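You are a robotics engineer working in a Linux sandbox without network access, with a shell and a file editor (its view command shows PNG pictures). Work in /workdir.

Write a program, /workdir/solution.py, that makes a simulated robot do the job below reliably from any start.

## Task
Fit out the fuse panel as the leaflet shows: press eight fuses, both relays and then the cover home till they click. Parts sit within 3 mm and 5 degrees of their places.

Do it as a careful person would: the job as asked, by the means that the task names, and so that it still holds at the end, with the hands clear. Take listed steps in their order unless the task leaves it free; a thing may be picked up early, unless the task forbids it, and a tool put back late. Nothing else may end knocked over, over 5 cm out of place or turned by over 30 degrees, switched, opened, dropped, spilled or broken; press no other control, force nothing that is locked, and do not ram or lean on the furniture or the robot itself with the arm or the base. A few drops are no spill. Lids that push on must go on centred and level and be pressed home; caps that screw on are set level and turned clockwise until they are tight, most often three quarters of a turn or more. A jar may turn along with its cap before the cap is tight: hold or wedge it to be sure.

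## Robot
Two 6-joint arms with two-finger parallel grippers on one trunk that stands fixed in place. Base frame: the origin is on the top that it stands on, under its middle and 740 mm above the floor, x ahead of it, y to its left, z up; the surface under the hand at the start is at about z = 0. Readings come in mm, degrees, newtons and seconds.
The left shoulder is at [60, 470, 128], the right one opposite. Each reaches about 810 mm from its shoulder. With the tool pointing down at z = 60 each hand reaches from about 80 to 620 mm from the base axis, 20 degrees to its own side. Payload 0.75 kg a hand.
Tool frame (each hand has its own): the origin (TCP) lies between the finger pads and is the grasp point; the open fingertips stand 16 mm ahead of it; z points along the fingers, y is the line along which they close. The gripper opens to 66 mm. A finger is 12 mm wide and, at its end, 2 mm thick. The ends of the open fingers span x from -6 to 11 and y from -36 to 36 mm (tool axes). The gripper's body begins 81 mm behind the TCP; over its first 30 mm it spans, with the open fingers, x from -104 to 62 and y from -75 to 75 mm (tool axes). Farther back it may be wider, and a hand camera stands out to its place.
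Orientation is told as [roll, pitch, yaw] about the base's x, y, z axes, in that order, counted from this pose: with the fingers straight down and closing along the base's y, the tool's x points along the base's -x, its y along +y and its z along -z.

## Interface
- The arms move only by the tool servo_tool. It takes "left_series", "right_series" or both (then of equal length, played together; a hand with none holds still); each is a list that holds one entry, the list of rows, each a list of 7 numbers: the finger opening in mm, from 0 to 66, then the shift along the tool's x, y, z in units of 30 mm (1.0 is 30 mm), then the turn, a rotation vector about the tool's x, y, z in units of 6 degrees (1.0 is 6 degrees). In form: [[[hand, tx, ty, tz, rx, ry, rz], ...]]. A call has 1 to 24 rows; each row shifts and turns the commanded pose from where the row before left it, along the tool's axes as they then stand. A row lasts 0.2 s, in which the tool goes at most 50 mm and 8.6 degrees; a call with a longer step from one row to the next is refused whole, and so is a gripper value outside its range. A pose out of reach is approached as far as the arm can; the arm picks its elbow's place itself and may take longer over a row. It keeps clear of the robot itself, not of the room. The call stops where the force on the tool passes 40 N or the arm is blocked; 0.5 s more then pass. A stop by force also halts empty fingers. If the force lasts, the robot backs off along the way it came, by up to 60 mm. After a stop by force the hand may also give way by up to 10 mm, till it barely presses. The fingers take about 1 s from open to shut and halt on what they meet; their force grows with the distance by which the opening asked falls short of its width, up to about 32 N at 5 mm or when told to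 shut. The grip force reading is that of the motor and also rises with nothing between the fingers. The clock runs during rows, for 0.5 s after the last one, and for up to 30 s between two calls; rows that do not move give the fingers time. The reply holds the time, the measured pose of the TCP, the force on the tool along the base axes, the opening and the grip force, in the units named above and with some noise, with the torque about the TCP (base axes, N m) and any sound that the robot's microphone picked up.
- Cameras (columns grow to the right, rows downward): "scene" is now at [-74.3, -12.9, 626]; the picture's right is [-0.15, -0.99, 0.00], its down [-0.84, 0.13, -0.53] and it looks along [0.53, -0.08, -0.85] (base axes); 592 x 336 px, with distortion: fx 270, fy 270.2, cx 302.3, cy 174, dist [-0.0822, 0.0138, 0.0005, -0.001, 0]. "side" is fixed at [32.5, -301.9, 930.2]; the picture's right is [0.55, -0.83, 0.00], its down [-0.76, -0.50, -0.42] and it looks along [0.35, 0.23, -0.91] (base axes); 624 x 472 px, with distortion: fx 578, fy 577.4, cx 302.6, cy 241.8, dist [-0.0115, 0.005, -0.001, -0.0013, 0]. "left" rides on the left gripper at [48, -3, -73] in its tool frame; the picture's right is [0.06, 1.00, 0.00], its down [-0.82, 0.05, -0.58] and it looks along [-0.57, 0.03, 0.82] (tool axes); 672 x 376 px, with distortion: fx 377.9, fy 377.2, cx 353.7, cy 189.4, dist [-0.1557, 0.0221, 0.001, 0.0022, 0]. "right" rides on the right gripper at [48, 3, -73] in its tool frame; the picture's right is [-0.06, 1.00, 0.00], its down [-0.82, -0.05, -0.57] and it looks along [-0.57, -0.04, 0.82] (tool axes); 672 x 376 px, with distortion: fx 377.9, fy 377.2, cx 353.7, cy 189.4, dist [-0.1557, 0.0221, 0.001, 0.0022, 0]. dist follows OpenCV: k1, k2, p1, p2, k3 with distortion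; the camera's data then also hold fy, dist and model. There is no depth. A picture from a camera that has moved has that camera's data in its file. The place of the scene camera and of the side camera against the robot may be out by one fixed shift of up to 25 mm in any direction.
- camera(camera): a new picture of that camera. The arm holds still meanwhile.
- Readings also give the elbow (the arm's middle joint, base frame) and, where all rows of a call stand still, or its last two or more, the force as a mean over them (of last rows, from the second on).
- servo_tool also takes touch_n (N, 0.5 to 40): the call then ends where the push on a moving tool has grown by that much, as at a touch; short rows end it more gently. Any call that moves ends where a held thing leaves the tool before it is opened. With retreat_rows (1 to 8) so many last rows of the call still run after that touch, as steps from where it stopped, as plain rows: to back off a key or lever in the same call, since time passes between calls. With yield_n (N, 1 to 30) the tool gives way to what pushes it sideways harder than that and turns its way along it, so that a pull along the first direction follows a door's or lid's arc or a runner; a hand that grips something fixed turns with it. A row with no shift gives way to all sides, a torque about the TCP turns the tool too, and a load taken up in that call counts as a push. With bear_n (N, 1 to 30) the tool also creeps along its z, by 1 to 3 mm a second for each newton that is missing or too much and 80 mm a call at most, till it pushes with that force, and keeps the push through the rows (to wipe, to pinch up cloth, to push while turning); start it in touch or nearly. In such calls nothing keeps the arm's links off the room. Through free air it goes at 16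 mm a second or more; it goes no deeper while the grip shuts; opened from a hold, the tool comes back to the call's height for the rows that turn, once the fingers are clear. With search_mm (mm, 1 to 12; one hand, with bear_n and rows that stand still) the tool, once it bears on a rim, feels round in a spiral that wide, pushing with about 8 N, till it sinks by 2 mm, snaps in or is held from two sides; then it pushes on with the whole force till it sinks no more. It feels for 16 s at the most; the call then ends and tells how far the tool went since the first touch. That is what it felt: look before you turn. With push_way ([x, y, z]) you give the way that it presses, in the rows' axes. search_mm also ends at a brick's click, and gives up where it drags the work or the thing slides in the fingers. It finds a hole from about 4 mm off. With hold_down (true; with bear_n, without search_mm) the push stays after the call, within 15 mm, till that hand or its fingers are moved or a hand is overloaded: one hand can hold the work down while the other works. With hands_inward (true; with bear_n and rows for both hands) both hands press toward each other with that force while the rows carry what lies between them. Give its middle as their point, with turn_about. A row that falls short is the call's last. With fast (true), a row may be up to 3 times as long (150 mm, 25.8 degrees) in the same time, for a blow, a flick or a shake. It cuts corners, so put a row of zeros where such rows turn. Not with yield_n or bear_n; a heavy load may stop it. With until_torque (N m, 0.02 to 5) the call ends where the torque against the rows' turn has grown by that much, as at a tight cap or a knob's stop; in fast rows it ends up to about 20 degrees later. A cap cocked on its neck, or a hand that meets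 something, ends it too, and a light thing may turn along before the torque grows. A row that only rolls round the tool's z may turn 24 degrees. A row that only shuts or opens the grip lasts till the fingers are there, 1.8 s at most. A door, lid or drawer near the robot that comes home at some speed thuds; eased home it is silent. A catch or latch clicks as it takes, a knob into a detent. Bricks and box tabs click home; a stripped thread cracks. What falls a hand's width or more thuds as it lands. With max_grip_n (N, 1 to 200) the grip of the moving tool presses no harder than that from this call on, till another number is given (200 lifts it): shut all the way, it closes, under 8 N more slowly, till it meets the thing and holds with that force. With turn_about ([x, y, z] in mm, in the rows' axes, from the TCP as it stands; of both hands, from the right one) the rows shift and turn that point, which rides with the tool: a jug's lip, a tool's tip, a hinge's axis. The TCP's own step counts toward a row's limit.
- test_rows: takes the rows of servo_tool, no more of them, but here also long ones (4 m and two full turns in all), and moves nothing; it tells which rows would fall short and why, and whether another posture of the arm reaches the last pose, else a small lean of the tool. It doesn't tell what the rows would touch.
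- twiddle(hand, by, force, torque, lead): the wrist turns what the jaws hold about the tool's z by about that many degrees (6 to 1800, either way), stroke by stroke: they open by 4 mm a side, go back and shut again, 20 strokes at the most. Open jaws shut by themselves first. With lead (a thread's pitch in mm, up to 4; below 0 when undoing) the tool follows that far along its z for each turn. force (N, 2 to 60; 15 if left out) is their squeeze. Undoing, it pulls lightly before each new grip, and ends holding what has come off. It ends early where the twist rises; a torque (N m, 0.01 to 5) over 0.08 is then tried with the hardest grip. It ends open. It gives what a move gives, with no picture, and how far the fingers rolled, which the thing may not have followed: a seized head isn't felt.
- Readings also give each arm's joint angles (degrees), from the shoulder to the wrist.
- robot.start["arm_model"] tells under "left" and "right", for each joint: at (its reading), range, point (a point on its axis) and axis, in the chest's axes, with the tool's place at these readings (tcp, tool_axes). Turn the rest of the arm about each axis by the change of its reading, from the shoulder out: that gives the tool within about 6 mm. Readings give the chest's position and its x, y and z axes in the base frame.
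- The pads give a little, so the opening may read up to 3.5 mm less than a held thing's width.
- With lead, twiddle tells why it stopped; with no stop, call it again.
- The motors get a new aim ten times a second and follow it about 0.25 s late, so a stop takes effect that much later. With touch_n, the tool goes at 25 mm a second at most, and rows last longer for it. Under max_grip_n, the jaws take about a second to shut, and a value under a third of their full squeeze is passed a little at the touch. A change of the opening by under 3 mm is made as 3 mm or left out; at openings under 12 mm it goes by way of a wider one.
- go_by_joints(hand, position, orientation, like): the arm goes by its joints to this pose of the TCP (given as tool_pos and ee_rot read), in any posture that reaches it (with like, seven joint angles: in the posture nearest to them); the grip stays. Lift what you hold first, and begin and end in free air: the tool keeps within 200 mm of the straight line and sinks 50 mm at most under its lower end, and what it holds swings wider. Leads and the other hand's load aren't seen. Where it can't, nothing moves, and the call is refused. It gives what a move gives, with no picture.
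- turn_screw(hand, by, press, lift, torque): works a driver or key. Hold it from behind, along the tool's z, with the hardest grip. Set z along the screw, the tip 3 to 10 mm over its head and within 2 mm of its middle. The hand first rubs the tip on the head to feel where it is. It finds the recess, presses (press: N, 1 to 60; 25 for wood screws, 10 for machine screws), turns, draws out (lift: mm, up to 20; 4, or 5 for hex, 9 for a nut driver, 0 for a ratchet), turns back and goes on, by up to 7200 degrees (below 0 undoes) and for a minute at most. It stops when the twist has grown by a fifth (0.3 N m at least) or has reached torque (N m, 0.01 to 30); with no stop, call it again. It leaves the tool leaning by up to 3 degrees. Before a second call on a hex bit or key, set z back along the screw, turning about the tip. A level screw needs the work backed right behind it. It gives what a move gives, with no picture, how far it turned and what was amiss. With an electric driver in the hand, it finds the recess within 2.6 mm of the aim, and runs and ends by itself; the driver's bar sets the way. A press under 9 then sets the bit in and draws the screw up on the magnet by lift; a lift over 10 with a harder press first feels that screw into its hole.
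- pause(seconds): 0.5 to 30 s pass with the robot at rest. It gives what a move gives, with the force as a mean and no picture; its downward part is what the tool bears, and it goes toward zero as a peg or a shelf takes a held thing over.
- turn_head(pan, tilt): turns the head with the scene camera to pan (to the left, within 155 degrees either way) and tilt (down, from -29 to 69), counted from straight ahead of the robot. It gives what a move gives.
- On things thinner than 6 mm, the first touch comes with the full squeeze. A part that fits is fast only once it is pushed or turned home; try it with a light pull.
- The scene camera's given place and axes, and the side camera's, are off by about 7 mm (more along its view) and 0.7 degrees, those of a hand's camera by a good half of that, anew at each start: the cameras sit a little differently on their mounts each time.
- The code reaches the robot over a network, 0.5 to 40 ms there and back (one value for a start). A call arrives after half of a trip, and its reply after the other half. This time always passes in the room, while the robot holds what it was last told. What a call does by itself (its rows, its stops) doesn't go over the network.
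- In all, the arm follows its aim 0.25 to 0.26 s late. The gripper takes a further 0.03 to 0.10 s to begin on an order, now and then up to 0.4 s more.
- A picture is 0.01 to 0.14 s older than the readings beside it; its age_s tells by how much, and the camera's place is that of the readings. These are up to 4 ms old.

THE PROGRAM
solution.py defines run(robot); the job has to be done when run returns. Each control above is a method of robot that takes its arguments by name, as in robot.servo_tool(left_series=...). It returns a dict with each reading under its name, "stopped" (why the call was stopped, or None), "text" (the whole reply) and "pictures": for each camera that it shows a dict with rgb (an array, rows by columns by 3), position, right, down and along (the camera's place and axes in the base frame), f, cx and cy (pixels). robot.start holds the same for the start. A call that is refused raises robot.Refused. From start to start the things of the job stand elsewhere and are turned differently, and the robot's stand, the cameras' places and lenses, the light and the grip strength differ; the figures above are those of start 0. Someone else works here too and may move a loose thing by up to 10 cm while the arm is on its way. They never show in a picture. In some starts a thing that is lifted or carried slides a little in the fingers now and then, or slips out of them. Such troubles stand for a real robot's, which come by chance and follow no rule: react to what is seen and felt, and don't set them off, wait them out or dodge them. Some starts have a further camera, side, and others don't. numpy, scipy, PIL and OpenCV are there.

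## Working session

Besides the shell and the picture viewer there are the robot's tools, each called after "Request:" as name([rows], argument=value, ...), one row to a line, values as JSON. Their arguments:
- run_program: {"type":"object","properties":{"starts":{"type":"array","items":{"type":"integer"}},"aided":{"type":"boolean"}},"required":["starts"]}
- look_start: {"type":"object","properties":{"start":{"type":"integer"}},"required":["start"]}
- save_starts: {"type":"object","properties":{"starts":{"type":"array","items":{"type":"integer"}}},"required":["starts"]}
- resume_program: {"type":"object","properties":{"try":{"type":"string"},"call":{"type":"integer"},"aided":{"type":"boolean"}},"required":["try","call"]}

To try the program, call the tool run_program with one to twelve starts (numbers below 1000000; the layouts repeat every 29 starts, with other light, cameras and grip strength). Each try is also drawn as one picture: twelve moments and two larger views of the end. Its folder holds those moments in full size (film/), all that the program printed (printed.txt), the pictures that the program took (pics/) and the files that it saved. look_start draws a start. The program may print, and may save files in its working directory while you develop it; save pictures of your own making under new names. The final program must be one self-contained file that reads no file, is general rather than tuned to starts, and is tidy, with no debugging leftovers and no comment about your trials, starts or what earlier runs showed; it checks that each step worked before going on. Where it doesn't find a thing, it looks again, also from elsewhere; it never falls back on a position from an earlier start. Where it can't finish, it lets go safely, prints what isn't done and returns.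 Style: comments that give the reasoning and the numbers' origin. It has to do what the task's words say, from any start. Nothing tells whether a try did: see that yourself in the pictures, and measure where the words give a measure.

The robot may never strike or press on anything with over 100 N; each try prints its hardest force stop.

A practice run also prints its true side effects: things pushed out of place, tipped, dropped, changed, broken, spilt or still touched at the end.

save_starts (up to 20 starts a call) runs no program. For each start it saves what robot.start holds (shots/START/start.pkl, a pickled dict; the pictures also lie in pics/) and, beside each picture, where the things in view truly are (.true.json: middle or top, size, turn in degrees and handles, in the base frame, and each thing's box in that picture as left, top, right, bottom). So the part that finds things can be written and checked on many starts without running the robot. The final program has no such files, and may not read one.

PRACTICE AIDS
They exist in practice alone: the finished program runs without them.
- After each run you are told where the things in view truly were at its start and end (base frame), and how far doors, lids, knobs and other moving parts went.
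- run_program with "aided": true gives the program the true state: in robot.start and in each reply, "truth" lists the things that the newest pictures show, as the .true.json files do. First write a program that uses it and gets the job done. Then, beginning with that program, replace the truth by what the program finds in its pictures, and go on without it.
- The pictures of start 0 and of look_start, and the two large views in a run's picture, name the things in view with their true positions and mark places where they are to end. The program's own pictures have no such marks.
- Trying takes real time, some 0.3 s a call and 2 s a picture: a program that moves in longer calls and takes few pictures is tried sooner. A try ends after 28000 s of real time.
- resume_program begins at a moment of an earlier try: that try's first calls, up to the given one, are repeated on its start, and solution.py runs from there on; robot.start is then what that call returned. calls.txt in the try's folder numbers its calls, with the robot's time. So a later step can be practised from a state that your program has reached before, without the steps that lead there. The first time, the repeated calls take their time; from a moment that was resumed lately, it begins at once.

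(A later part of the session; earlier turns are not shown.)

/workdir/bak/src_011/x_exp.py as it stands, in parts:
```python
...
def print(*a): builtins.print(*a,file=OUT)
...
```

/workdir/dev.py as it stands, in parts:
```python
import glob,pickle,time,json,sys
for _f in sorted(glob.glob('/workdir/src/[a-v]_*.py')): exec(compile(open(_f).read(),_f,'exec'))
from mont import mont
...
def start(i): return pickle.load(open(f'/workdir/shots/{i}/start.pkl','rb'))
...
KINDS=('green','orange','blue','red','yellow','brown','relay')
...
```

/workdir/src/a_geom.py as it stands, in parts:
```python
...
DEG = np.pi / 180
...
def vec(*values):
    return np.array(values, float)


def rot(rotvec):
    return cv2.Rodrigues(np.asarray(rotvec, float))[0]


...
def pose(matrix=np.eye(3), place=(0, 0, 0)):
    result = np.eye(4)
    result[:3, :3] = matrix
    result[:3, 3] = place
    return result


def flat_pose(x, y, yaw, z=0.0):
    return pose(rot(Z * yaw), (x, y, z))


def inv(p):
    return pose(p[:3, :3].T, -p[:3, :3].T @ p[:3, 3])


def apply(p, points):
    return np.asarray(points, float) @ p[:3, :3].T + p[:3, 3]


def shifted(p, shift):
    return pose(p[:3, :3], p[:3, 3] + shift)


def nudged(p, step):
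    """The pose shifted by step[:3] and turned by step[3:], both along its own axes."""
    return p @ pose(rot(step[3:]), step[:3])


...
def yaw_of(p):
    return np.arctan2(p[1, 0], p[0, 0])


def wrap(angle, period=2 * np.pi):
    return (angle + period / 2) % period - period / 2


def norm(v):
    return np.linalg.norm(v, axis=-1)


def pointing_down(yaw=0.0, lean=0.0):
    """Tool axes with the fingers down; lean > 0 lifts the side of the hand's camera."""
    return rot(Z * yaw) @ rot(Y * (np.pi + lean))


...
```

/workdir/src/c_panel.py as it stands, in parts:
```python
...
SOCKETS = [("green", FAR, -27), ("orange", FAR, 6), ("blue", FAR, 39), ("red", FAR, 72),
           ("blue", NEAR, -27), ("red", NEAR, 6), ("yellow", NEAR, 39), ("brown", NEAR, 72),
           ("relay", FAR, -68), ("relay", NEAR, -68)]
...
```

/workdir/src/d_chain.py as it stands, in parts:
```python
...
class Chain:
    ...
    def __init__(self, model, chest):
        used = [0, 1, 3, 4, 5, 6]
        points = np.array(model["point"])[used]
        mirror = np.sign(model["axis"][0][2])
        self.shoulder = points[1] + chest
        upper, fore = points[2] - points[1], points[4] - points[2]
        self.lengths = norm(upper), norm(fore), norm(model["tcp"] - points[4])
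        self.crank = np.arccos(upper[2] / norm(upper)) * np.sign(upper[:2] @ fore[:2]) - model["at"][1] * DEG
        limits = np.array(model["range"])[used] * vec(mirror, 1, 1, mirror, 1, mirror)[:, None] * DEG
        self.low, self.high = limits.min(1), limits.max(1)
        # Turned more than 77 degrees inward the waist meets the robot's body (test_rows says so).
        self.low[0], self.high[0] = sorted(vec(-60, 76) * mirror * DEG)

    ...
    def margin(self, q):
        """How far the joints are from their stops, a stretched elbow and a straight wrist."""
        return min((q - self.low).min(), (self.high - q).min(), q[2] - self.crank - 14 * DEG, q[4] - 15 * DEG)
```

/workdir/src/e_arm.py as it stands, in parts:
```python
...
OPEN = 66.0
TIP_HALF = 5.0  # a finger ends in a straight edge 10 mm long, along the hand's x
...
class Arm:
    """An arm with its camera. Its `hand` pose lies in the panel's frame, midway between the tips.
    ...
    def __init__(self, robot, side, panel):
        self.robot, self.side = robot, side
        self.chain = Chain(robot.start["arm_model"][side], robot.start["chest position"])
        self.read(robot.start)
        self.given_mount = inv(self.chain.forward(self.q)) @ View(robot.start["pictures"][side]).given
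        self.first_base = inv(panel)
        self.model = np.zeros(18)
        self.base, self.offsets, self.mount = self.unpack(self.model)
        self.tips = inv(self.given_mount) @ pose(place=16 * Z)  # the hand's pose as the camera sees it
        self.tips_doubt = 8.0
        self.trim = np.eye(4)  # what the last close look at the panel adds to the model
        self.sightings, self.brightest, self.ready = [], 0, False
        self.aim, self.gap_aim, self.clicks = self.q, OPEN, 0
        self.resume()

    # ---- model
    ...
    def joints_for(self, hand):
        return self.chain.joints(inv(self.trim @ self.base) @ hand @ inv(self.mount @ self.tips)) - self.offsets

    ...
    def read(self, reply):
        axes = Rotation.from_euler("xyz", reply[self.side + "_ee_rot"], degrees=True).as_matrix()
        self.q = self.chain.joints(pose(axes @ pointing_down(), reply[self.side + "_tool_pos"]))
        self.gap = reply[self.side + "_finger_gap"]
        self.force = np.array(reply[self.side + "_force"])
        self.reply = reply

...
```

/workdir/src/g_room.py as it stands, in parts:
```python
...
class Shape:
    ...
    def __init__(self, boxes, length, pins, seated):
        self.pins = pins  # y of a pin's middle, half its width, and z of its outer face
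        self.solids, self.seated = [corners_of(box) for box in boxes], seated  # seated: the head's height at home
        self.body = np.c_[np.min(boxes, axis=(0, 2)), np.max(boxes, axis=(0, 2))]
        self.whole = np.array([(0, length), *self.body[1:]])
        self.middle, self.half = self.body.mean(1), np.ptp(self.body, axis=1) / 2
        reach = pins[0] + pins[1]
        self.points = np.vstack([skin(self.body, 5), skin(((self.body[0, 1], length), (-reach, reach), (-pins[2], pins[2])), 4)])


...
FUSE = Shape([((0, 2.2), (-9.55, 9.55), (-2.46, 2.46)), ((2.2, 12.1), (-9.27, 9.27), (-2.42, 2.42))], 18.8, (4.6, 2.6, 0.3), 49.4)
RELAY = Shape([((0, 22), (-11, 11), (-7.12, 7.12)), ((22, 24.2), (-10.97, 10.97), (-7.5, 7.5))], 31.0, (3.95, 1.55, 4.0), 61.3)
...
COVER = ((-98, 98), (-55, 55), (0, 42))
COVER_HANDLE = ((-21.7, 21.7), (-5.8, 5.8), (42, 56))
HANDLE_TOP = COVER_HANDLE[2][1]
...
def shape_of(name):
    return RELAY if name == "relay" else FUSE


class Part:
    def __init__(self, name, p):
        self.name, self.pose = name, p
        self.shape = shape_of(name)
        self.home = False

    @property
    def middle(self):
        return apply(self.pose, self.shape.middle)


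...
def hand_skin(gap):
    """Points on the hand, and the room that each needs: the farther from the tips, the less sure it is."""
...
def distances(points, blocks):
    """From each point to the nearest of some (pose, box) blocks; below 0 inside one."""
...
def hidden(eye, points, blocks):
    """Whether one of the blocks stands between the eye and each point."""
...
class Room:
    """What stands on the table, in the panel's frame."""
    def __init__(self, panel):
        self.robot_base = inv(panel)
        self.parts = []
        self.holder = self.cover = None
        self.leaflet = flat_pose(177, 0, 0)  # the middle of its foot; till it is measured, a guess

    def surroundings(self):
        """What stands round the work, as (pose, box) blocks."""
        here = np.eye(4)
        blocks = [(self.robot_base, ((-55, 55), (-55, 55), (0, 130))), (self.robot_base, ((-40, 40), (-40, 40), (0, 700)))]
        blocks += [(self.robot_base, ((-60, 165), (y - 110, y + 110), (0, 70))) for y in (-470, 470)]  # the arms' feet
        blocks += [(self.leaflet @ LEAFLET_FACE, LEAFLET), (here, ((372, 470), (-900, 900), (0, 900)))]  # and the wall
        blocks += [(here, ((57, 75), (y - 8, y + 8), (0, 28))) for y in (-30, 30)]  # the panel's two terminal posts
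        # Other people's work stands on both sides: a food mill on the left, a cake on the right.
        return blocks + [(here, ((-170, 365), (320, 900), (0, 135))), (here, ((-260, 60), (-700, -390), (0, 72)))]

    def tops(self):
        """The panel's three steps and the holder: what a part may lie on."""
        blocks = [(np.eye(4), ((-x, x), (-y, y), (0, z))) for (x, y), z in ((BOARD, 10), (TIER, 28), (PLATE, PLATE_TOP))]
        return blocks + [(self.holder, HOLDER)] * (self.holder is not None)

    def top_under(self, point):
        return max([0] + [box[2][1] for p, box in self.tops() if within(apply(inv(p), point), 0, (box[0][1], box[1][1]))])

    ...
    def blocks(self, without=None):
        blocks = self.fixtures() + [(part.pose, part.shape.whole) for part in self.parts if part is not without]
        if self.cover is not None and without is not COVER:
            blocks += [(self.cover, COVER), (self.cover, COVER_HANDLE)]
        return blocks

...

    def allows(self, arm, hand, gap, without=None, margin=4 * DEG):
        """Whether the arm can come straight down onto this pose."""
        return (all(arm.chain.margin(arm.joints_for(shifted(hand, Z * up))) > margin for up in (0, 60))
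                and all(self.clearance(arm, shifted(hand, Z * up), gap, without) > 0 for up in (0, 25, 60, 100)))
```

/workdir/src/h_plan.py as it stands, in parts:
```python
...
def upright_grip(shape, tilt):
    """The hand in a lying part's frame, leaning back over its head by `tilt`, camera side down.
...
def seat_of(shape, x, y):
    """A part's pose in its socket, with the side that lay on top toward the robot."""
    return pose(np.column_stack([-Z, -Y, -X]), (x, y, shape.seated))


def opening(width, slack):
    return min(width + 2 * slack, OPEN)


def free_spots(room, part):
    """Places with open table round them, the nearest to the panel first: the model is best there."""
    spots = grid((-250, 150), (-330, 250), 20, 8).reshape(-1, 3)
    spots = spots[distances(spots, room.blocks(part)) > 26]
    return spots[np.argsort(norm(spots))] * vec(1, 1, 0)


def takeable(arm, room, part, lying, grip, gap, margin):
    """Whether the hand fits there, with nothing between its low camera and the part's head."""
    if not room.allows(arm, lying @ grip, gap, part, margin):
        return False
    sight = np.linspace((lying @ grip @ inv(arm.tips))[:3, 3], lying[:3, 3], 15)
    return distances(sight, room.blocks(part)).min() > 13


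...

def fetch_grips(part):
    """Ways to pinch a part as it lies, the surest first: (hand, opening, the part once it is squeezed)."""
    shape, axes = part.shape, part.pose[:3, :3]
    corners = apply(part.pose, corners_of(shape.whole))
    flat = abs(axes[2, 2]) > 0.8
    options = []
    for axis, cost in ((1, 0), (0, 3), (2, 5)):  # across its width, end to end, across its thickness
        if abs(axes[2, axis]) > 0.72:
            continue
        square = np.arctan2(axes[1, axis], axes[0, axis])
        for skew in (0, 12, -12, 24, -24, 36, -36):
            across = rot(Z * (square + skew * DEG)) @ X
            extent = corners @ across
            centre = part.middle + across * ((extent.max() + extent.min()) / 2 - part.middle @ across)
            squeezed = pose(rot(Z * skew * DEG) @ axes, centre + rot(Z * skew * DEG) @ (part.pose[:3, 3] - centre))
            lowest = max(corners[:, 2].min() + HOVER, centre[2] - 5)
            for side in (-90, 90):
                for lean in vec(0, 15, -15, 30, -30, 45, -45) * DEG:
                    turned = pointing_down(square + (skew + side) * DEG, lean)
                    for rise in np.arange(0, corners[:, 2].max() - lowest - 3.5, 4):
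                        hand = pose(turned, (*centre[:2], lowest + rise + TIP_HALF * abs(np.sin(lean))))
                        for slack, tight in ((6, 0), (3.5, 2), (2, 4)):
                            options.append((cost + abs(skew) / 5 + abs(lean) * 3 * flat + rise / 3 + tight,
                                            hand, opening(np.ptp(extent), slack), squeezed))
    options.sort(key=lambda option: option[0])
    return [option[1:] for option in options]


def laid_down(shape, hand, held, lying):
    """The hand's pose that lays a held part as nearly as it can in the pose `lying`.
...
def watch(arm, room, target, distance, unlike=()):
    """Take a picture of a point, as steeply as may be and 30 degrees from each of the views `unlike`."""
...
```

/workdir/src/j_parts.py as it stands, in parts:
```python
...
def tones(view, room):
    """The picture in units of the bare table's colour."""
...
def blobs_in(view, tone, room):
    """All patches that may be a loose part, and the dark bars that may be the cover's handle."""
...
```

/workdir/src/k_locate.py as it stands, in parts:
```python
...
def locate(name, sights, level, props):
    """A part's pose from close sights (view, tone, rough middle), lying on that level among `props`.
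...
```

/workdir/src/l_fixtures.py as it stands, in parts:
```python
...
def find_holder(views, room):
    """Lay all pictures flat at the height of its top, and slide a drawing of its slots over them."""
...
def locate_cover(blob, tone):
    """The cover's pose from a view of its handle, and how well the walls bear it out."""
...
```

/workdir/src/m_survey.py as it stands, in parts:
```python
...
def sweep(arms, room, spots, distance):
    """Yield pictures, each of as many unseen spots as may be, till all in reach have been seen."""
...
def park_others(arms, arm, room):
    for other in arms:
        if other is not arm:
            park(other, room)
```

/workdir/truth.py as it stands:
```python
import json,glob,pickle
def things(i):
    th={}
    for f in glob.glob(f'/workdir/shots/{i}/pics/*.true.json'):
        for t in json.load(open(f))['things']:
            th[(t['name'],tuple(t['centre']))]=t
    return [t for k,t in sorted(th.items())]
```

```bash
cd /workdir && python3 - <<'E'
def sub(f,a,b):
    s=open('src/'+f).read(); assert a in s,(f,a); open('src/'+f,'w').write(s.replace(a,b))
sub('g_room.py','''flat_pose(177, 0, 0)  # the middle of its foot; till it is measured, a guess''','''flat_pose(140, 0, 0)  # the middle of its foot; till it is measured, keep well clear''')
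sub('g_room.py','''        self.holder = self.cover = None
''','''        self.holder = self.cover = None
        self.duds = []  # places where something looked like a part but was none
''')
sub('g_room.py','''        self.home = False
''','''        self.home, self.failures = False, 0
''')
sub('g_room.py','''    def allows(self''','''    def lacks(self, name):
        if name == "cover":
            return self.cover is None
        return sum(part.name == name for part in self.parts) < sum(socket[0] == name for socket in SOCKETS)

    def allows(self''')
sub('e_arm.py','''        self.aim, self.gap_aim, self.clicks = self.q, OPEN, 0
''','''        self.aim, self.gap_aim, self.clicks = self.q, OPEN, 0
        self.held = self.grip = None  # what is between the fingers, and the hand's pose in that thing's frame
''')
E
cat >> src/m_survey.py <<'E'


def nearest_first(arms, point):
    return sorted(arms, key=lambda arm: norm(apply(arm.base, arm.chain.shoulder) - point))


def close_look(arms, room, point, distance, unlike=()):
    """A view of a point and its tones, by whichever arm gets there; None if neither does."""
    for arm in nearest_first(arms, point):
        park_others(arms, arm, room)
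        view = watch(arm, room, point, distance, unlike)
        if view:
            return view, tones(view, room)
    return None


def blob_near(name, point, reach, view, tone, room):
    blobs = [blob for blob in blobs_in(view, tone, room) if blob.name == name and norm(blob.point - point) < reach]
    return min(blobs, key=lambda blob: norm(blob.point - point), default=None)


def examine(arms, room, name, point, level):
    """Measure the part that seems to lie there, from two or three sides; None if it is no such part."""
    sights = []
    while len(sights) < 3:
        seen = close_look(arms, room, point, 175, [sight[0] for sight in sights])
        if seen is None:
            return None
        blob = blob_near(name, point, 10 if sights else 22, *seen, room)
        sights.append((*seen, blob.point if blob else point))
        found, quality, pins = locate(name, sights, level, room.tops())
        if quality < 0.3:
            return None
        point = apply(found, shape_of(name).middle)
        if len(sights) > 1 and quality > 0.45 and pins > 0.06:
            break
    return Part(name, found) if quality > 0.4 else None


def examine_cover(arms, room, point):
    views = []
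    for distance in (260, 300):
        seen = close_look(arms, room, point, distance, views)
        blob = seen and blob_near("cover", point, 25, *seen, room)
        if blob:
            found, share = locate_cover(blob, seen[1])
            if share > 0.3:
                return found
        views += [seen[0]] if seen else []
    return None


def search(arms, room, middle, radius, distance):
    """Look over the table round a point for all that is lacking, and examine the likeliest patches."""
    spots = TABLE[norm(TABLE - middle * vec(1, 1, 0)) < radius]
    spots = spots + np.outer([room.top_under(spot) + 4 for spot in spots], Z)
    spots = spots[distances(spots, room.surroundings()) > 3]
    if room.lacks("cover"):
        spots = np.vstack([spots, spots[::3] * vec(1, 1, 0) + Z * HANDLE_TOP])
    views = list(sweep(arms, room, spots, distance))
    if room.holder is None:
        room.holder = find_holder(views, room)
        if room.holder is None:
            return
    candidates = []
    for view in views:
        tone = tones(view, room)
        for blob in blobs_in(view, tone, room):
            if blob.name == "cover" and room.lacks("cover"):
                candidates.append((blob, 2 * locate_cover(blob, tone)[1] - 0.4))
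            elif room.lacks(blob.name):
                _, quality, pins = locate(blob.name, [(view, tone, blob.point)], blob.level, room.tops())
                candidates.append((blob, quality + min(pins, 0.3) + 0.1 * blob.sharp - 0.45))

    def promise(candidate):
        blob, merit = candidate
        alike = [m for other, m in candidates if other.name == blob.name and norm(other.point - blob.point) < 15]
        dud = any(norm(blob.point - place) < 15 for place in room.duds)
        return blob.name == "cover", not dud, np.mean(alike) * min(len(alike), 3) ** 0.5 + 0.01 * merit

    tried = [(part.name, part.middle) for part in room.parts]
    for blob, merit in sorted(candidates, key=promise, reverse=True):
        if merit < -0.1 or not room.lacks(blob.name) or any(n == blob.name and norm(blob.point - place) < 14 for n, place in tried):
            continue
        if blob.name == "cover":
            room.cover = found = examine_cover(arms, room, blob.point)
        elif room.cover is not None and hidden(blob.view.pose[:3, 3], blob.point[None], [(room.cover, COVER_HANDLE)])[0]:
            continue
        else:
            found = examine(arms, room, blob.name, blob.point, blob.level)
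            if found and all(norm(found.middle - part.middle) > 4 for part in room.parts):
                room.parts.append(found)
                tried.append((found.name, found.middle))
        tried.append((blob.name, blob.point))
        if found is None:
            room.duds.append(blob.point)
E
cat > src/n_choose.py <<'E'

# ---------------------------------------------------------------- choosing grips

def fittings(arms, room, shape, seat):
    """The arms that can stand a part in that seat, each with its grip; the easiest first."""
    options = []
    for arm in arms:
        for tilt in vec(45, 48, 51) * DEG:
            grip = upright_grip(shape, tilt)
            margin = min(arm.chain.margin(arm.joints_for(shifted(seat @ grip, Z * up))) for up in (0, 40))
            if margin > 2 * DEG:
                options.append((min(margin, 6 * DEG) - 0.3 * tilt + DEG * (arm.side == "right"), arm, grip))
    best = {arm: grip for _, arm, grip in sorted(options, key=lambda option: option[0])}
    return sorted(best.items(), key=lambda way: -max(merit for merit, arm, _ in options if arm is way[0]))


def lies_ready(arm, room, part, grip):
    """Whether the part lies flat and free, so that the arm can take it the way it must be held."""
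    flat = part.pose[2, 2] > 0.995 and distances(apply(part.pose, part.shape.points) + Z * 5, room.blocks(part)).min() > 4
    return flat and takeable(arm, room, part, part.pose, grip, opening(2 * part.shape.half[1], 7), 3 * DEG)


def plan_fetch(arms, room, part, goals):
    """An arm and a pinch with which the part can be laid in one of some poses: (arm, hand, gap, hand at the goal)."""
    grips = fetch_grips(part)
    for k in range(len(grips)):
        hand, gap, held = grips[k]
        for arm in arms:
            if not room.allows(arm, hand, gap, part):
                continue
            for lying in goals:
                put = laid_down(part.shape, hand, held, lying)
                if room.allows(arm, put, gap, part):
                    return arm, hand, gap, put
    return None


def cover_grips():
    """Hand poses in the cover's frame, closing across the handle; the most upright first."""
    for lean in vec(0, 12, -12, 24, -24, 35, 45) * DEG:
        for yaw in (0, np.pi):
            yield pose(pointing_down(yaw, lean), Z * (COVER[2][1] + 2.5 + TIP_HALF * abs(np.sin(lean))))


COVER_SEATS = [flat_pose(0, 0, way * 90 * DEG, 28) for way in (-1, 1)]  # over the plate, on the tier
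E
cat > t_plan.py <<'E'
from dev import *
import truth
class Stub:
    def __init__(s,i): s.start=start(i)
    def go_by_joints(s,**k): return s.start
PY={0:-10,3:-10,6:-10,7:-110,11:-110,25:-110,27:-110,13:-160}
def world(i):
    py=PY.get(i%29,-60); panel=flat_pose(355,py,0); room=Room(panel); room.leaflet=flat_pose(177,0,0); toW=inv(panel); rb=Stub(i)
    for t in truth.things(i):
        c=apply(toW,t['centre']); n=t['name'].split()[0]
        if n in KINDS:
            p=Part(n,None); p.pose=pose(rot(Z*(t['yaw']+90)*DEG)@rot(Y*(t['tilt']-90)*DEG),c)@pose(place=(-p.shape.whole[0,1]/2,0,0)); p.t=t
            if t['tilt']==90: p.pose[2,3]=p.shape.half[2]
            if all(norm(p.middle-o.middle)>3 for o in room.parts): room.parts.append(p)
        if t['name']=='fuse holder': room.holder=flat_pose(*c[:2],(t['yaw']+90)*DEG)
        if n=='clear': room.cover=flat_pose(*c[:2],t['yaw']*DEG)
        if n=='leaflet' and abs(c[1])<200: room.leaflet=flat_pose(*c[:2],(t['yaw']+90)*DEG)@pose(place=(-96.5,0,0))
    return [Arm(rb,s,panel) for s in('right','left')],room
if __name__=='__main__':
  for i in range(29):
    arms,room=world(i); out=[]
    if room.cover is None: print(i,'no cover'); continue
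    room.parts=[]
    for arm in arms:
        pk=[k for k,g in enumerate(cover_grips()) if room.allows(arm,room.cover@g,30,COVER,3*DEG)]
        pl=[k for k,g in enumerate(cover_grips()) if any(room.allows(arm,s@g,30,COVER,3*DEG) for s in COVER_SEATS)]
        out.append((arm.side[0],pk,pl))
    print(i,PY.get(i,-60),room.cover[:2,3].round(),round(wrap(yaw_of(room.cover),np.pi)/DEG),[(a,sorted(set(b)&set(c)),len(b),len(c)) for a,b,c in out])
    if i in(0,1,7,13): print('   ',[[(a.side[0],round(np.arcsin(-g[2,0])/DEG)) for a,g in fittings(arms,room,shape_of(n),seat_of(shape_of(n),x,y))] for n,x,y in SOCKETS], out)
E
python3 t_plan.py
```

```text
0 -10 [-74. 206.] 24 [('r', [], 0, 14), ('l', [2, 3, 4, 5, 6, 7, 8, 9, 10], 11, 12)]
    [[('r', 45), ('l', 45)], [('r', 45), ('l', 45)], [('l', 45), ('r', 45)], [('l', 45), ('r', 45)], [('r', 51)], [('r', 51), ('l', 51)], [('l', 51)], [('l', 51)], [('r', 45), ('l', 45)], [('r', 51)]] [('r', [], [0, 1, 2, 3, 4, 5, 6, 7, 8, 9, 10, 11, 12, 13]), ('l', [0, 1, 2, 3, 4, 5, 6, 7, 8, 9, 10], [2, 3, 4, 5, 6, 7, 8, 9, 10, 11, 12, 13])]
1 -60 [-24. 231.] -4 [('r', [], 0, 14), ('l', [6, 7, 8, 9, 10, 11, 12, 13], 14, 8)]
    [[('r', 45), ('l', 45)], [('r', 45), ('l', 45)], [('r', 45), ('l', 45)], [('r', 45), ('l', 45)], [('r', 51)], [('r', 51)], [('r', 51)], [('r', 51), ('l', 51)], [('r', 45)], [('r', 45)]] [('r', [], [0, 1, 2, 3, 4, 5, 6, 7, 8, 9, 10, 11, 12, 13]), ('l', [0, 1, 2, 3, 4, 5, 6, 7, 8, 9, 10, 11, 12, 13], [6, 7, 8, 9, 10, 11, 12, 13])]
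2 -60 [-78. 210.] -1 [('r', [], 0, 14), ('l', [6, 7, 8, 9, 10, 12], 12, 8)]
3 -10 [  9. 195.] -5 [('r', [], 0, 14), ('l', [2, 3, 4, 5, 6, 7, 8, 9, 10, 11, 12], 13, 12)]
4 -60 [-95. 198.] -7 [('r', [], 0, 14), ('l', [6, 7, 8, 9, 10, 12], 12, 8)]
5 -60 [  7. 201.] -6 [('r', [], 0, 14), ('l', [6, 7, 8, 9, 10, 11, 13], 13, 8)]
6 -10 [ 20. 200.] -6 [('r', [], 0, 14), ('l', [2, 3, 4, 5, 6, 7, 8, 9, 11, 13], 12, 12)]
7 -110 [-51. 201.] 3 [('r', [], 0, 14), ('l', [10, 11, 13], 13, 4)]
    [[('r', 45)], [('r', 45)], [('r', 45), ('l', 45)], [('r', 45), ('l', 45)], [('r', 45)], [('r', 48)], [('r', 51)], [('r', 51)], [('r', 45)], [('r', 45)]] [('r', [], [0, 1, 2, 3, 4, 5, 6, 7, 8, 9, 10, 11, 12, 13]), ('l', [0, 1, 2, 3, 4, 5, 6, 7, 8, 9, 10, 11, 13], [10, 11, 12, 13])]
8 -60 [-56. 247.] 0 [('r', [], 0, 14), ('l', [], 0, 8)]
9 -60 [-30. 197.] -10 [('r', [], 0, 14), ('l', [6, 7, 8, 9, 10, 11, 12, 13], 14, 8)]
10 -60 [-10. 212.] 5 [('r', [], 0, 14), ('l', [6, 7, 8, 9, 10, 11, 12], 13, 8)]
11 -110 [ 23. 241.] -4 [('r', [], 0, 14), ('l', [], 0, 4)]
12 -60 [-45. 237.] -3 [('r', [], 0, 14), ('l', [7, 8, 11, 13], 10, 8)]
13 -160 [-149.  195.] 34 [('r', [3, 4], 2, 14), ('l', [], 5, 2)]
    [[('r', 45)], [('r', 45)], [('r', 45)], [('r', 45), ('l', 45)], [('r', 45)], [('r', 45)], [('r', 45)], [('r', 51)], [('r', 45)], [('r', 45)]] [('r', [3, 4], [0, 1, 2, 3, 4, 5, 6, 7, 8, 9, 10, 11, 12, 13]), ('l', [0, 1, 3, 4, 8], [12, 13])]
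14 -60 [-25. 220.] 3 [('r', [], 0, 14), ('l', [6, 7, 8, 9, 10, 11, 12, 13], 14, 8)]
15 -60 [-133.  205.] 6 [('r', [], 0, 14), ('l', [6, 9, 10, 12], 10, 8)]
16 -60 [-15. 221.] -8 [('r', [], 0, 14), ('l', [6, 7, 8, 9, 10, 11, 12, 13], 14, 8)]
17 -60 [ 45. 233.] 11 [('r', [], 0, 14), ('l', [6, 9, 10, 12], 8, 8)]
18 -60 [ -9. 217.] 9 [('r', [], 0, 14), ('l', [6, 7, 8, 9, 10, 11, 12, 13], 14, 8)]
19 -60 [ 14. 189.] -13 [('r', [], 0, 14), ('l', [6, 7, 8, 9, 11, 13], 12, 8)]
20 -60 [-61. 187.] 27 [('r', [], 0, 14), ('l', [6, 7, 8, 9, 10, 11, 13], 13, 8)]
21 -60 [ 33. 219.] -2 [('r', [], 0, 14), ('l', [6, 7, 8, 9, 11, 13], 12, 8)]
22 -60 [-156.  151.] -79 [('r', [6, 9, 10, 12], 4, 14), ('l', [6, 8, 10], 8, 8)]
23 -60 [-22. 222.] 18 [('r', [], 0, 14), ('l', [6, 7, 8, 9, 11, 13], 12, 8)]
24 -60 [-86. 183.] 19 [('r', [], 0, 14), ('l', [6, 7, 8, 9, 10, 12], 12, 8)]
25 -110 [-104.  183.] 5 [('r', [], 0, 14), ('l', [10, 12], 10, 4)]
26 -60 [-78. 187.] 19 [('r', [], 0, 14), ('l', [6, 7, 8, 9, 11, 13], 12, 8)]
27 -110 [-102.  214.] -10 [('r', [], 0, 14), ('l', [10, 12], 10, 4)]
28 -60 [-178.  180.] 8 [('r', [], 0, 14), ('l', [6, 9, 10, 12], 8, 8)]
```

```bash
cd /workdir && cat > t.py <<'E'
from t_plan import *
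import collections
D=collections.defaultdict(list)
for i in range(32):
    py=PY.get(i%29,-60)
    for t in truth.things(i):
        if t['name'].split()[0] in KINDS+('clear','fuse','purple','white') : continue
        D[t['name']].append((t['centre'][0]-355,t['centre'][1]-py,t['centre'][1],*t['size'][:2],t['foot_top_z'][1],t['yaw']))
for n,a in D.items(): a=np.array(a); print(n,len(a),a.min(0),a.max(0))
for i in (0,1,7):
    arms,room=world(i)
    for n,x,y in SOCKETS[4:]:
        print(i,y,[[round(min(a.chain.margin(a.joints_for(shifted(seat_of(shape_of(n),x,y)@upright_grip(shape_of(n),t*DEG),Z*up))) for up in(0,40))/DEG,1) for t in(45,48,50)] for a in arms], arms[0].joints_for(seat_of(FUSE,x,y)@upright_grip(FUSE,45*DEG))/DEG)
print(arms[0].chain.low/DEG,arms[0].chain.high/DEG)
for t in (45,48,50,51):
    for sh in (FUSE,RELAY):
        h=pose(place=Z*sh.half[2])@upright_grip(sh,t*DEG); p,n=hand_skin(33); b=apply(h,p); print(t,(b[:,2]-n)[p[:,2]<-20].min()+3,b[p[:,2]<-20][:,2].min())
E
python3 t.py
```

```text
leaflet 10 [272.   0. -60. 420. 193. 265. -92.] [274. 600. 490. 420. 193. 265. -90.]
small pumpkin roll 12 [ -90. -460. -520.  170.   63.   65.  -90.] [ -90. -460. -470.  170.   63.   65.  -90.]
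sugared slate board 8 [ -90. -460. -520.  220.  120.    8.  -90.] [ -90. -460. -470.  220.  120.    8.  -90.]
brass crank nut 18 [ 55. 350. 190.  26.  26.  23. -90.] [ 55. 350. 290.  26.  26.  23. -90.]
bearing sleeve 4 [ 55. 420. 310.  22.  22.  55. -90.] [ 55. 420. 360.  22.  22.  55. -90.]
food mill bowl 4 [ 22. 625. 516. 289. 224. 132. -90.] [ 22. 626. 566. 289. 224. 132. -90.]
thumb nut 5 [110. 345. 285.  26.  26.  23. -90.] [110. 425. 365.  26.  26.  23. -90.]
mill paddle 14 [-30. 385. 225. 110.  78. 116. -90.] [-30. 385. 325. 110.  78. 116. -90.]
mill parts board 2 [ 10. 385. 325. 130. 250.  20. -90.] [ 10. 385. 325. 130. 250.  20. -90.]
0 -27 [[np.float64(1.9), np.float64(2.9), np.float64(3.6)], [np.float64(-0.3), np.float64(0.5), np.float64(1.1)]] [ 74.09  29.24  93.72 -54.34  56.82 -74.61]
0 6 [[np.float64(0.8), np.float64(1.7), np.float64(2.4)], [np.float64(0.6), np.float64(1.5), np.float64(2.1)]] [ 75.17  34.48  84.24 -52.04  60.1  -77.95]
0 39 [[np.float64(-0.1), np.float64(0.8), np.float64(1.3)], [np.float64(1.6), np.float64(2.6), np.float64(3.3)]] [ 76.11  40.29  73.47 -49.86  63.88 -81.71]
0 72 [[np.float64(-0.9), np.float64(-0.1), np.float64(0.4)], [np.float64(2.8), np.float64(3.9), np.float64(4.6)]] [ 76.94  47.09  60.61 -47.78  68.46 -86.13]
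0 -68 [[np.float64(9.8), np.float64(10.7), np.float64(11.4)], [np.float64(3.5), np.float64(4.2), np.float64(4.8)]] [ 66.51  25.7   99.99 -57.71  50.1  -76.15]
0 -68 [[np.float64(3.8), np.float64(4.8), np.float64(5.6)], [np.float64(-1.1), np.float64(-0.3), np.float64(0.3)]] [ 72.53  23.22 104.3  -57.39  53.2  -70.87]
1 -27 [[np.float64(3.8), np.float64(4.9), np.float64(5.6)], [np.float64(-1.5), np.float64(-0.7), np.float64(-0.2)]] [ 72.17  21.96 106.47 -58.07  52.48 -70.11]
1 6 [[np.float64(2.5), np.float64(3.5), np.float64(4.2)], [np.float64(-0.8), np.float64(0.1), np.float64(0.6)]] [ 73.51  26.7   98.23 -55.56  55.29 -73.01]
1 39 [[np.float64(1.3), np.float64(2.3), np.float64(2.9)], [np.float64(0.1), np.float64(1.0), np.float64(1.6)]] [ 74.66  31.73  89.23 -53.2   58.39 -76.19]
1 72 [[np.float64(0.3), np.float64(1.2), np.float64(1.8)], [np.float64(1.0), np.float64(2.0), np.float64(2.6)]] [ 75.67  37.22  79.18 -50.96  61.89 -79.71]
1 -68 [[np.float64(12.7), np.float64(13.8), np.float64(14.5)], [np.float64(-14.0), np.float64(-14.0), np.float64(-14.0)]] [ 63.55  18.99 111.49 -62.23  45.68 -72.13]
1 -68 [[np.float64(6.1), np.float64(7.3), np.float64(8.1)], [np.float64(-14.0), np.float64(-14.0), np.float64(-14.0)]] [ 70.2   16.33 115.9  -61.41  49.26 -66.85]
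7 -27 [[np.float64(6.3), np.float64(7.5), np.float64(8.3)], [np.float64(-14.0), np.float64(-14.0), np.float64(-14.0)]] [ 69.7   15.13 117.88 -62.2   48.57 -66.16]
7 6 [[np.float64(4.6), np.float64(5.7), np.float64(6.5)], [np.float64(-1.9), np.float64(-1.1), np.float64(-2.1)]] [ 71.4   19.61 110.48 -59.44  51.1  -68.69]
7 39 [[np.float64(3.2), np.float64(4.2), np.float64(4.9)], [np.float64(-1.2), np.float64(-0.4), np.float64(0.2)]] [ 72.85  24.24 102.56 -56.85  53.8  -71.46]
7 72 [[np.float64(1.9), np.float64(2.9), np.float64(3.6)], [np.float64(-0.4), np.float64(0.5), np.float64(1.1)]] [ 74.09  29.1   93.98 -54.41  56.74 -74.5 ]
7 -68 [[np.float64(16.6), np.float64(17.7), np.float64(18.5)], [np.float64(-14.0), np.float64(-14.0), np.float64(-14.0)]] [ 59.77  12.69 121.78 -67.33  41.46 -68.62]
7 -68 [[np.float64(9.2), np.float64(10.6), np.float64(11.4)], [np.float64(-14.0), np.float64(-14.0), np.float64(-14.0)]] [ 67.13   9.68 126.46 -65.87  45.55 -63.42]
[ -60. -104.    2. -175. -105. -175.] [ 76.  70. 178. 175. 126. 175.]
45 13.5241500577576 12.2591500577576
45 16.3241500577576 15.0591500577576
48 8.870818490831141 10.440818490831141
48 11.670818490831142 13.240818490831142
50 5.116845630308824 6.686845630308824
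50 7.916845630308825 9.486845630308824
51 3.2370661355828894 4.807066135582889
51 6.037066135582889 7.607066135582889
```

```bash
cd /workdir && python3 - <<'E'
def sub(f,a,b):
    s=open('src/'+f).read(); assert a in s,(f,a); open('src/'+f,'w').write(s.replace(a,b))
sub('d_chain.py','''        # Turned more than 77 degrees inward the waist meets the robot's body (test_rows says so).
        self.low[0], self.high[0] = sorted(vec(-60, 76) * mirror * DEG)''','''        # Turned 76.8 degrees inward the arm meets the robot's body (test_rows says so).
        self.low[0], self.high[0] = sorted(vec(-60, 76.6) * mirror * DEG)''')
sub('d_chain.py','''        """How far the joints are from their stops, a stretched elbow and a straight wrist."""
        return min((q - self.low).min(), (self.high - q).min(), q[2] - self.crank - 14 * DEG, q[4] - 15 * DEG)''','''        """How far the joints are from their stops, a stretched elbow and a straight wrist.

        The waist counts threefold: it bears no weight, and a degree of it moves the hand a long way.
        """
        stops = np.minimum(q - self.low, self.high - q) * vec(3, 1, 1, 1, 1, 1)
        return min(stops.min(), q[2] - self.crank - 14 * DEG, q[4] - 15 * DEG)''')
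sub('g_room.py','''        # Other people's work stands on both sides: a food mill on the left, a cake on the right.
        return blocks + [(here, ((-170, 365), (320, 900), (0, 135))), (here, ((-260, 60), (-700, -390), (0, 72)))]''','''        # Other work stands on both sides: a tray of parts and a food mill on the left, a cake on the right.
        blocks += [(here, ((-120, 140), (318, 460), (0, 50))), (here, ((-170, 365), (362, 900), (0, 135)))]
        return blocks + [(here, ((-260, 60), (-700, -390), (0, 72)))]''')
E
cat > src/n_choose.py <<'E'

# ---------------------------------------------------------------- choosing grips

def fittings(arms, shape, seat):
    """The arms that can stand a part in that seat, each with its grip; the one with more play first.

    A steeper grip keeps the waist off its stop; beyond 50 degrees the camera would touch the table.
    """
    ways = []
    for arm in arms:
        options = []
        for tilt in vec(45, 47.5, 50) * DEG:
            grip = upright_grip(shape, tilt)
            margin = min(arm.chain.margin(arm.joints_for(shifted(seat @ grip, Z * up))) for up in (0, 40))
            options.append((min(margin, 5 * DEG) - 0.1 * tilt, margin, arm, grip))
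        ways.append(max(options, key=lambda option: option[0]))
    return [(arm, grip) for _, margin, arm, grip in sorted(ways, key=lambda way: -way[0]) if margin > 1.5 * DEG]


def lies_ready(arm, room, part, grip):
    """Whether the part lies flat and free, so that the arm can take it the way it must be held."""
    flat = part.pose[2, 2] > 0.995 and distances(apply(part.pose, part.shape.points) + Z * 5, room.blocks(part)).min() > 4
    return flat and takeable(arm, room, part, part.pose, grip, 3 * DEG)


def plan_fetch(arms, room, part, goals):
    """The surest way to pinch a part and lay it in one of some poses: (arm, hand, opening, hand at the goal)."""
    for hand, gap, held in fetch_grips(part):
        for arm in arms:
            if room.allows(arm, hand, gap, part):
                for lying in goals:
                    put = laid_down(part.shape, hand, held, lying)
                    if room.allows(arm, put, gap, part):
                        return arm, hand, gap, put
    return None


COVER_SEATS = [flat_pose(0, 0, way * 90 * DEG, 28) for way in (-1, 1)]  # round the plate, on the tier
COVER_GAP = 36.0


def plan_cover(arms, room, start, goals):
    """The most upright grip across the handle that gets the cover to one of some poses: (arm, grip, goal)."""
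    for lean in vec(0, 12, -12, 24, 35, -24, 45) * DEG:
        for yaw in (0, np.pi):
            grip = pose(pointing_down(yaw, lean), Z * (COVER[2][1] + 2.5 + TIP_HALF * abs(np.sin(lean))))
            for arm in arms:
                if room.allows(arm, start @ grip, COVER_GAP, COVER):
                    for goal in goals:
                        if room.allows(arm, goal @ grip, COVER_GAP, COVER):
                            return arm, grip, goal
    return None
E
python3 - <<'E'
def sub(f,a,b):
    s=open('/workdir/src/'+f).read(); assert a in s,(f,a); open('/workdir/src/'+f,'w').write(s.replace(a,b))
s=open('/workdir/src/h_plan.py').read()
a=s.index('def takeable'); b=s.index('def fetch_grips')
s=s[:a]+'''def takeable(arm, room, part, lying, grip, margin):
    """Whether the hand fits there, with nothing between its low camera and the part's head."""
    if not room.allows(arm, lying @ grip, part.shape.take_gap, part, margin):
        return False
    sight = np.linspace((lying @ grip @ inv(arm.tips))[:3, 3], lying[:3, 3], 15)
    return distances(sight, room.blocks(part)).min() > 13


def stagings(arm, room, part, grip):
    """Yield poses, flat on the table, from which the arm can take the part with that upright grip."""
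    for margin in (14 * DEG, 7 * DEG):
        for spot in free_spots(room, part):
            for heading in np.arange(0, 360, 15) * DEG:
                lying = flat_pose(*spot[:2], heading, part.shape.half[2]) @ pose(place=-part.shape.middle)
                # The part never lands exactly as planned, so the take must also work a little off.
                if all(takeable(arm, room, part, nudged(lying, way * vec(3, 3, 0, 0, 0, 4 * DEG)), grip, margin) for way in (0, -1, 1)):
                    yield lying


'''+s[b:]
open('/workdir/src/h_plan.py','w').write(s)
sub('g_room.py','''        reach = pins[0] + pins[1]
''','''        self.take_gap = 2 * self.half[1] + 14  # the opening with which the hand comes down on it
        reach = pins[0] + pins[1]
''')
s=open('/workdir/t_plan.py').read()
s=s[:s.index("if __name__")]+'''if __name__=='__main__':
  from itertools import islice
  for i in map(int,sys.argv[1:]) if len(sys.argv)>1 else range(29):
    arms,room=world(i); out=[]; t0=time.time()
    for n,x,y in SOCKETS:
        sh=shape_of(n); seat=seat_of(sh,x,y); ways=fittings(arms,sh,seat); parts=[p for p in room.parts if p.name==n and not p.home]
        if not parts: out.append('-'); continue
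        if not ways: out.append('NOWAY'); continue
        done=None
        for p in parts:
            for a,g in ways:
                if not done and lies_ready(a,room,p,g): done=p; out.append(a.side[0].upper())
        for a,g in ways:
            for p in parts:
                if done: break
                goals=list(islice(stagings(a,room,p,g),40)); pl=plan_fetch(nearest_first(arms,p.middle),room,p,goals)
                if pl:
                    done=p; k=[j for j,o in enumerate(fetch_grips(p)) if np.allclose(o[0],pl[1]) and o[1]==pl[2]][0]; out.append(pl[0].side[0]+a.side[0].upper()+('%d'%k if k>5 else '')+('' if g[2,0]>-0.72 else '*'))
        if not done: done=parts[0]; out.append('FAIL(%s %s %s)'%(n,done.middle.round(),done.t['tilt']))
        done.pose=seat; done.home=True
    c=plan_cover(arms[::-1],room,room.cover,COVER_SEATS)
    print(i,' '.join(out),c and (c[0].side,round(np.arcsin(c[1][2,0])/DEG)),'%.0fs'%(time.time()-t0),flush=True)
'''
open('/workdir/t_plan.py','w').write(s)
E
(python3 t_plan.py $(seq 0 14) > /tmp/a.txt & python3 t_plan.py $(seq 15 28) > /tmp/b.txt; wait; cat /tmp/a.txt /tmp/b.txt)
```

```text
0 rR rR R R rR38 rR* lL rL rR rR ('left', 12) 14s
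1 rR rR rR rR rR27 rR rR rL R lR ('left', 24) 17s
2 rR rR27 rR L rR rR rR rL R rR ('left', 24) 13s
3 rR rR rR rR lR rR* FAIL(yellow [86. -8.  2.] 90) R rR rR ('left', 12) 17s
4 R rR R rR rR rR rR rL rR rR ('left', 24) 14s
5 rR6 rR R R rR rR R rL103 R rR ('left', 24) 8s
6 rR rR rR lR lR39 rR* rL rL rR rR ('left', 12) 17s
7 rR FAIL(orange [ 293. -211.    2.] 90) rR rR FAIL(blue [-87. 119.   2.] 90) rR rR rR rR rR33 ('left', 35) 22s
8 lR lR60 rR rR rR rR rR78 rL rR rR ('left', 24) 17s
9 rR rR77 rR rR rR rR rR rL rR lR ('left', 24) 16s
10 rR rR rR rR rR rR rR188 lL16 R rR168 ('left', 24) 15s
11 rR rR rR lR rR23 rR R rR rR8 rR ('left', 35) 19s
12 rR79 lR rR rR rR462 rR lR239 rL rR rR ('left', 24) 18s
13 rR rR R rR rR31 rR rR rR R rR ('right', 0) 12s
14 rR6 rR lR rR rR9 rR R R rR rR ('left', 24) 9s
15 rR rR rR R rR rR rR rL lR rR ('left', 24) 17s
16 rR rR R rR rR rR24 rR rL rR267 rR ('left', 24) 17s
17 rR lR rR R rR rR rR18 rL rR lR ('left', 24) 17s
18 rR lR rR rR rR rR29 rR21 rL lR6 rR ('left', 24) 15s
19 rR rR rR rR rR lR R rL rR rR ('left', 24) 18s
20 rR39 rR rR rR rR rR rR rL rR rR ('left', 24) 19s
21 rR rR rR rR39 lR7 rR rR rL rR rR ('left', 24) 20s
22 rR lR rR7 R rR rR rR lL43 rR rR35 ('right', 12) 17s
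23 rR rR rR rR rR rR lR rL39 rR rR ('left', 24) 17s
24 rR rR lR rR rR rR R rL R rR ('left', 24) 9s
25 rR lR rR R rR rR rR rR R rR ('right', 12) 10s
26 rR R rR rR rR lR41 rR rL rR lR ('left', 24) 16s
27 rR97 rR rR rR rR rR rR rR lR rR ('left', 35) 17s
28 rR lR rR lR rR rR rR39 rL rR86 rR ('left', 24) 16s
```

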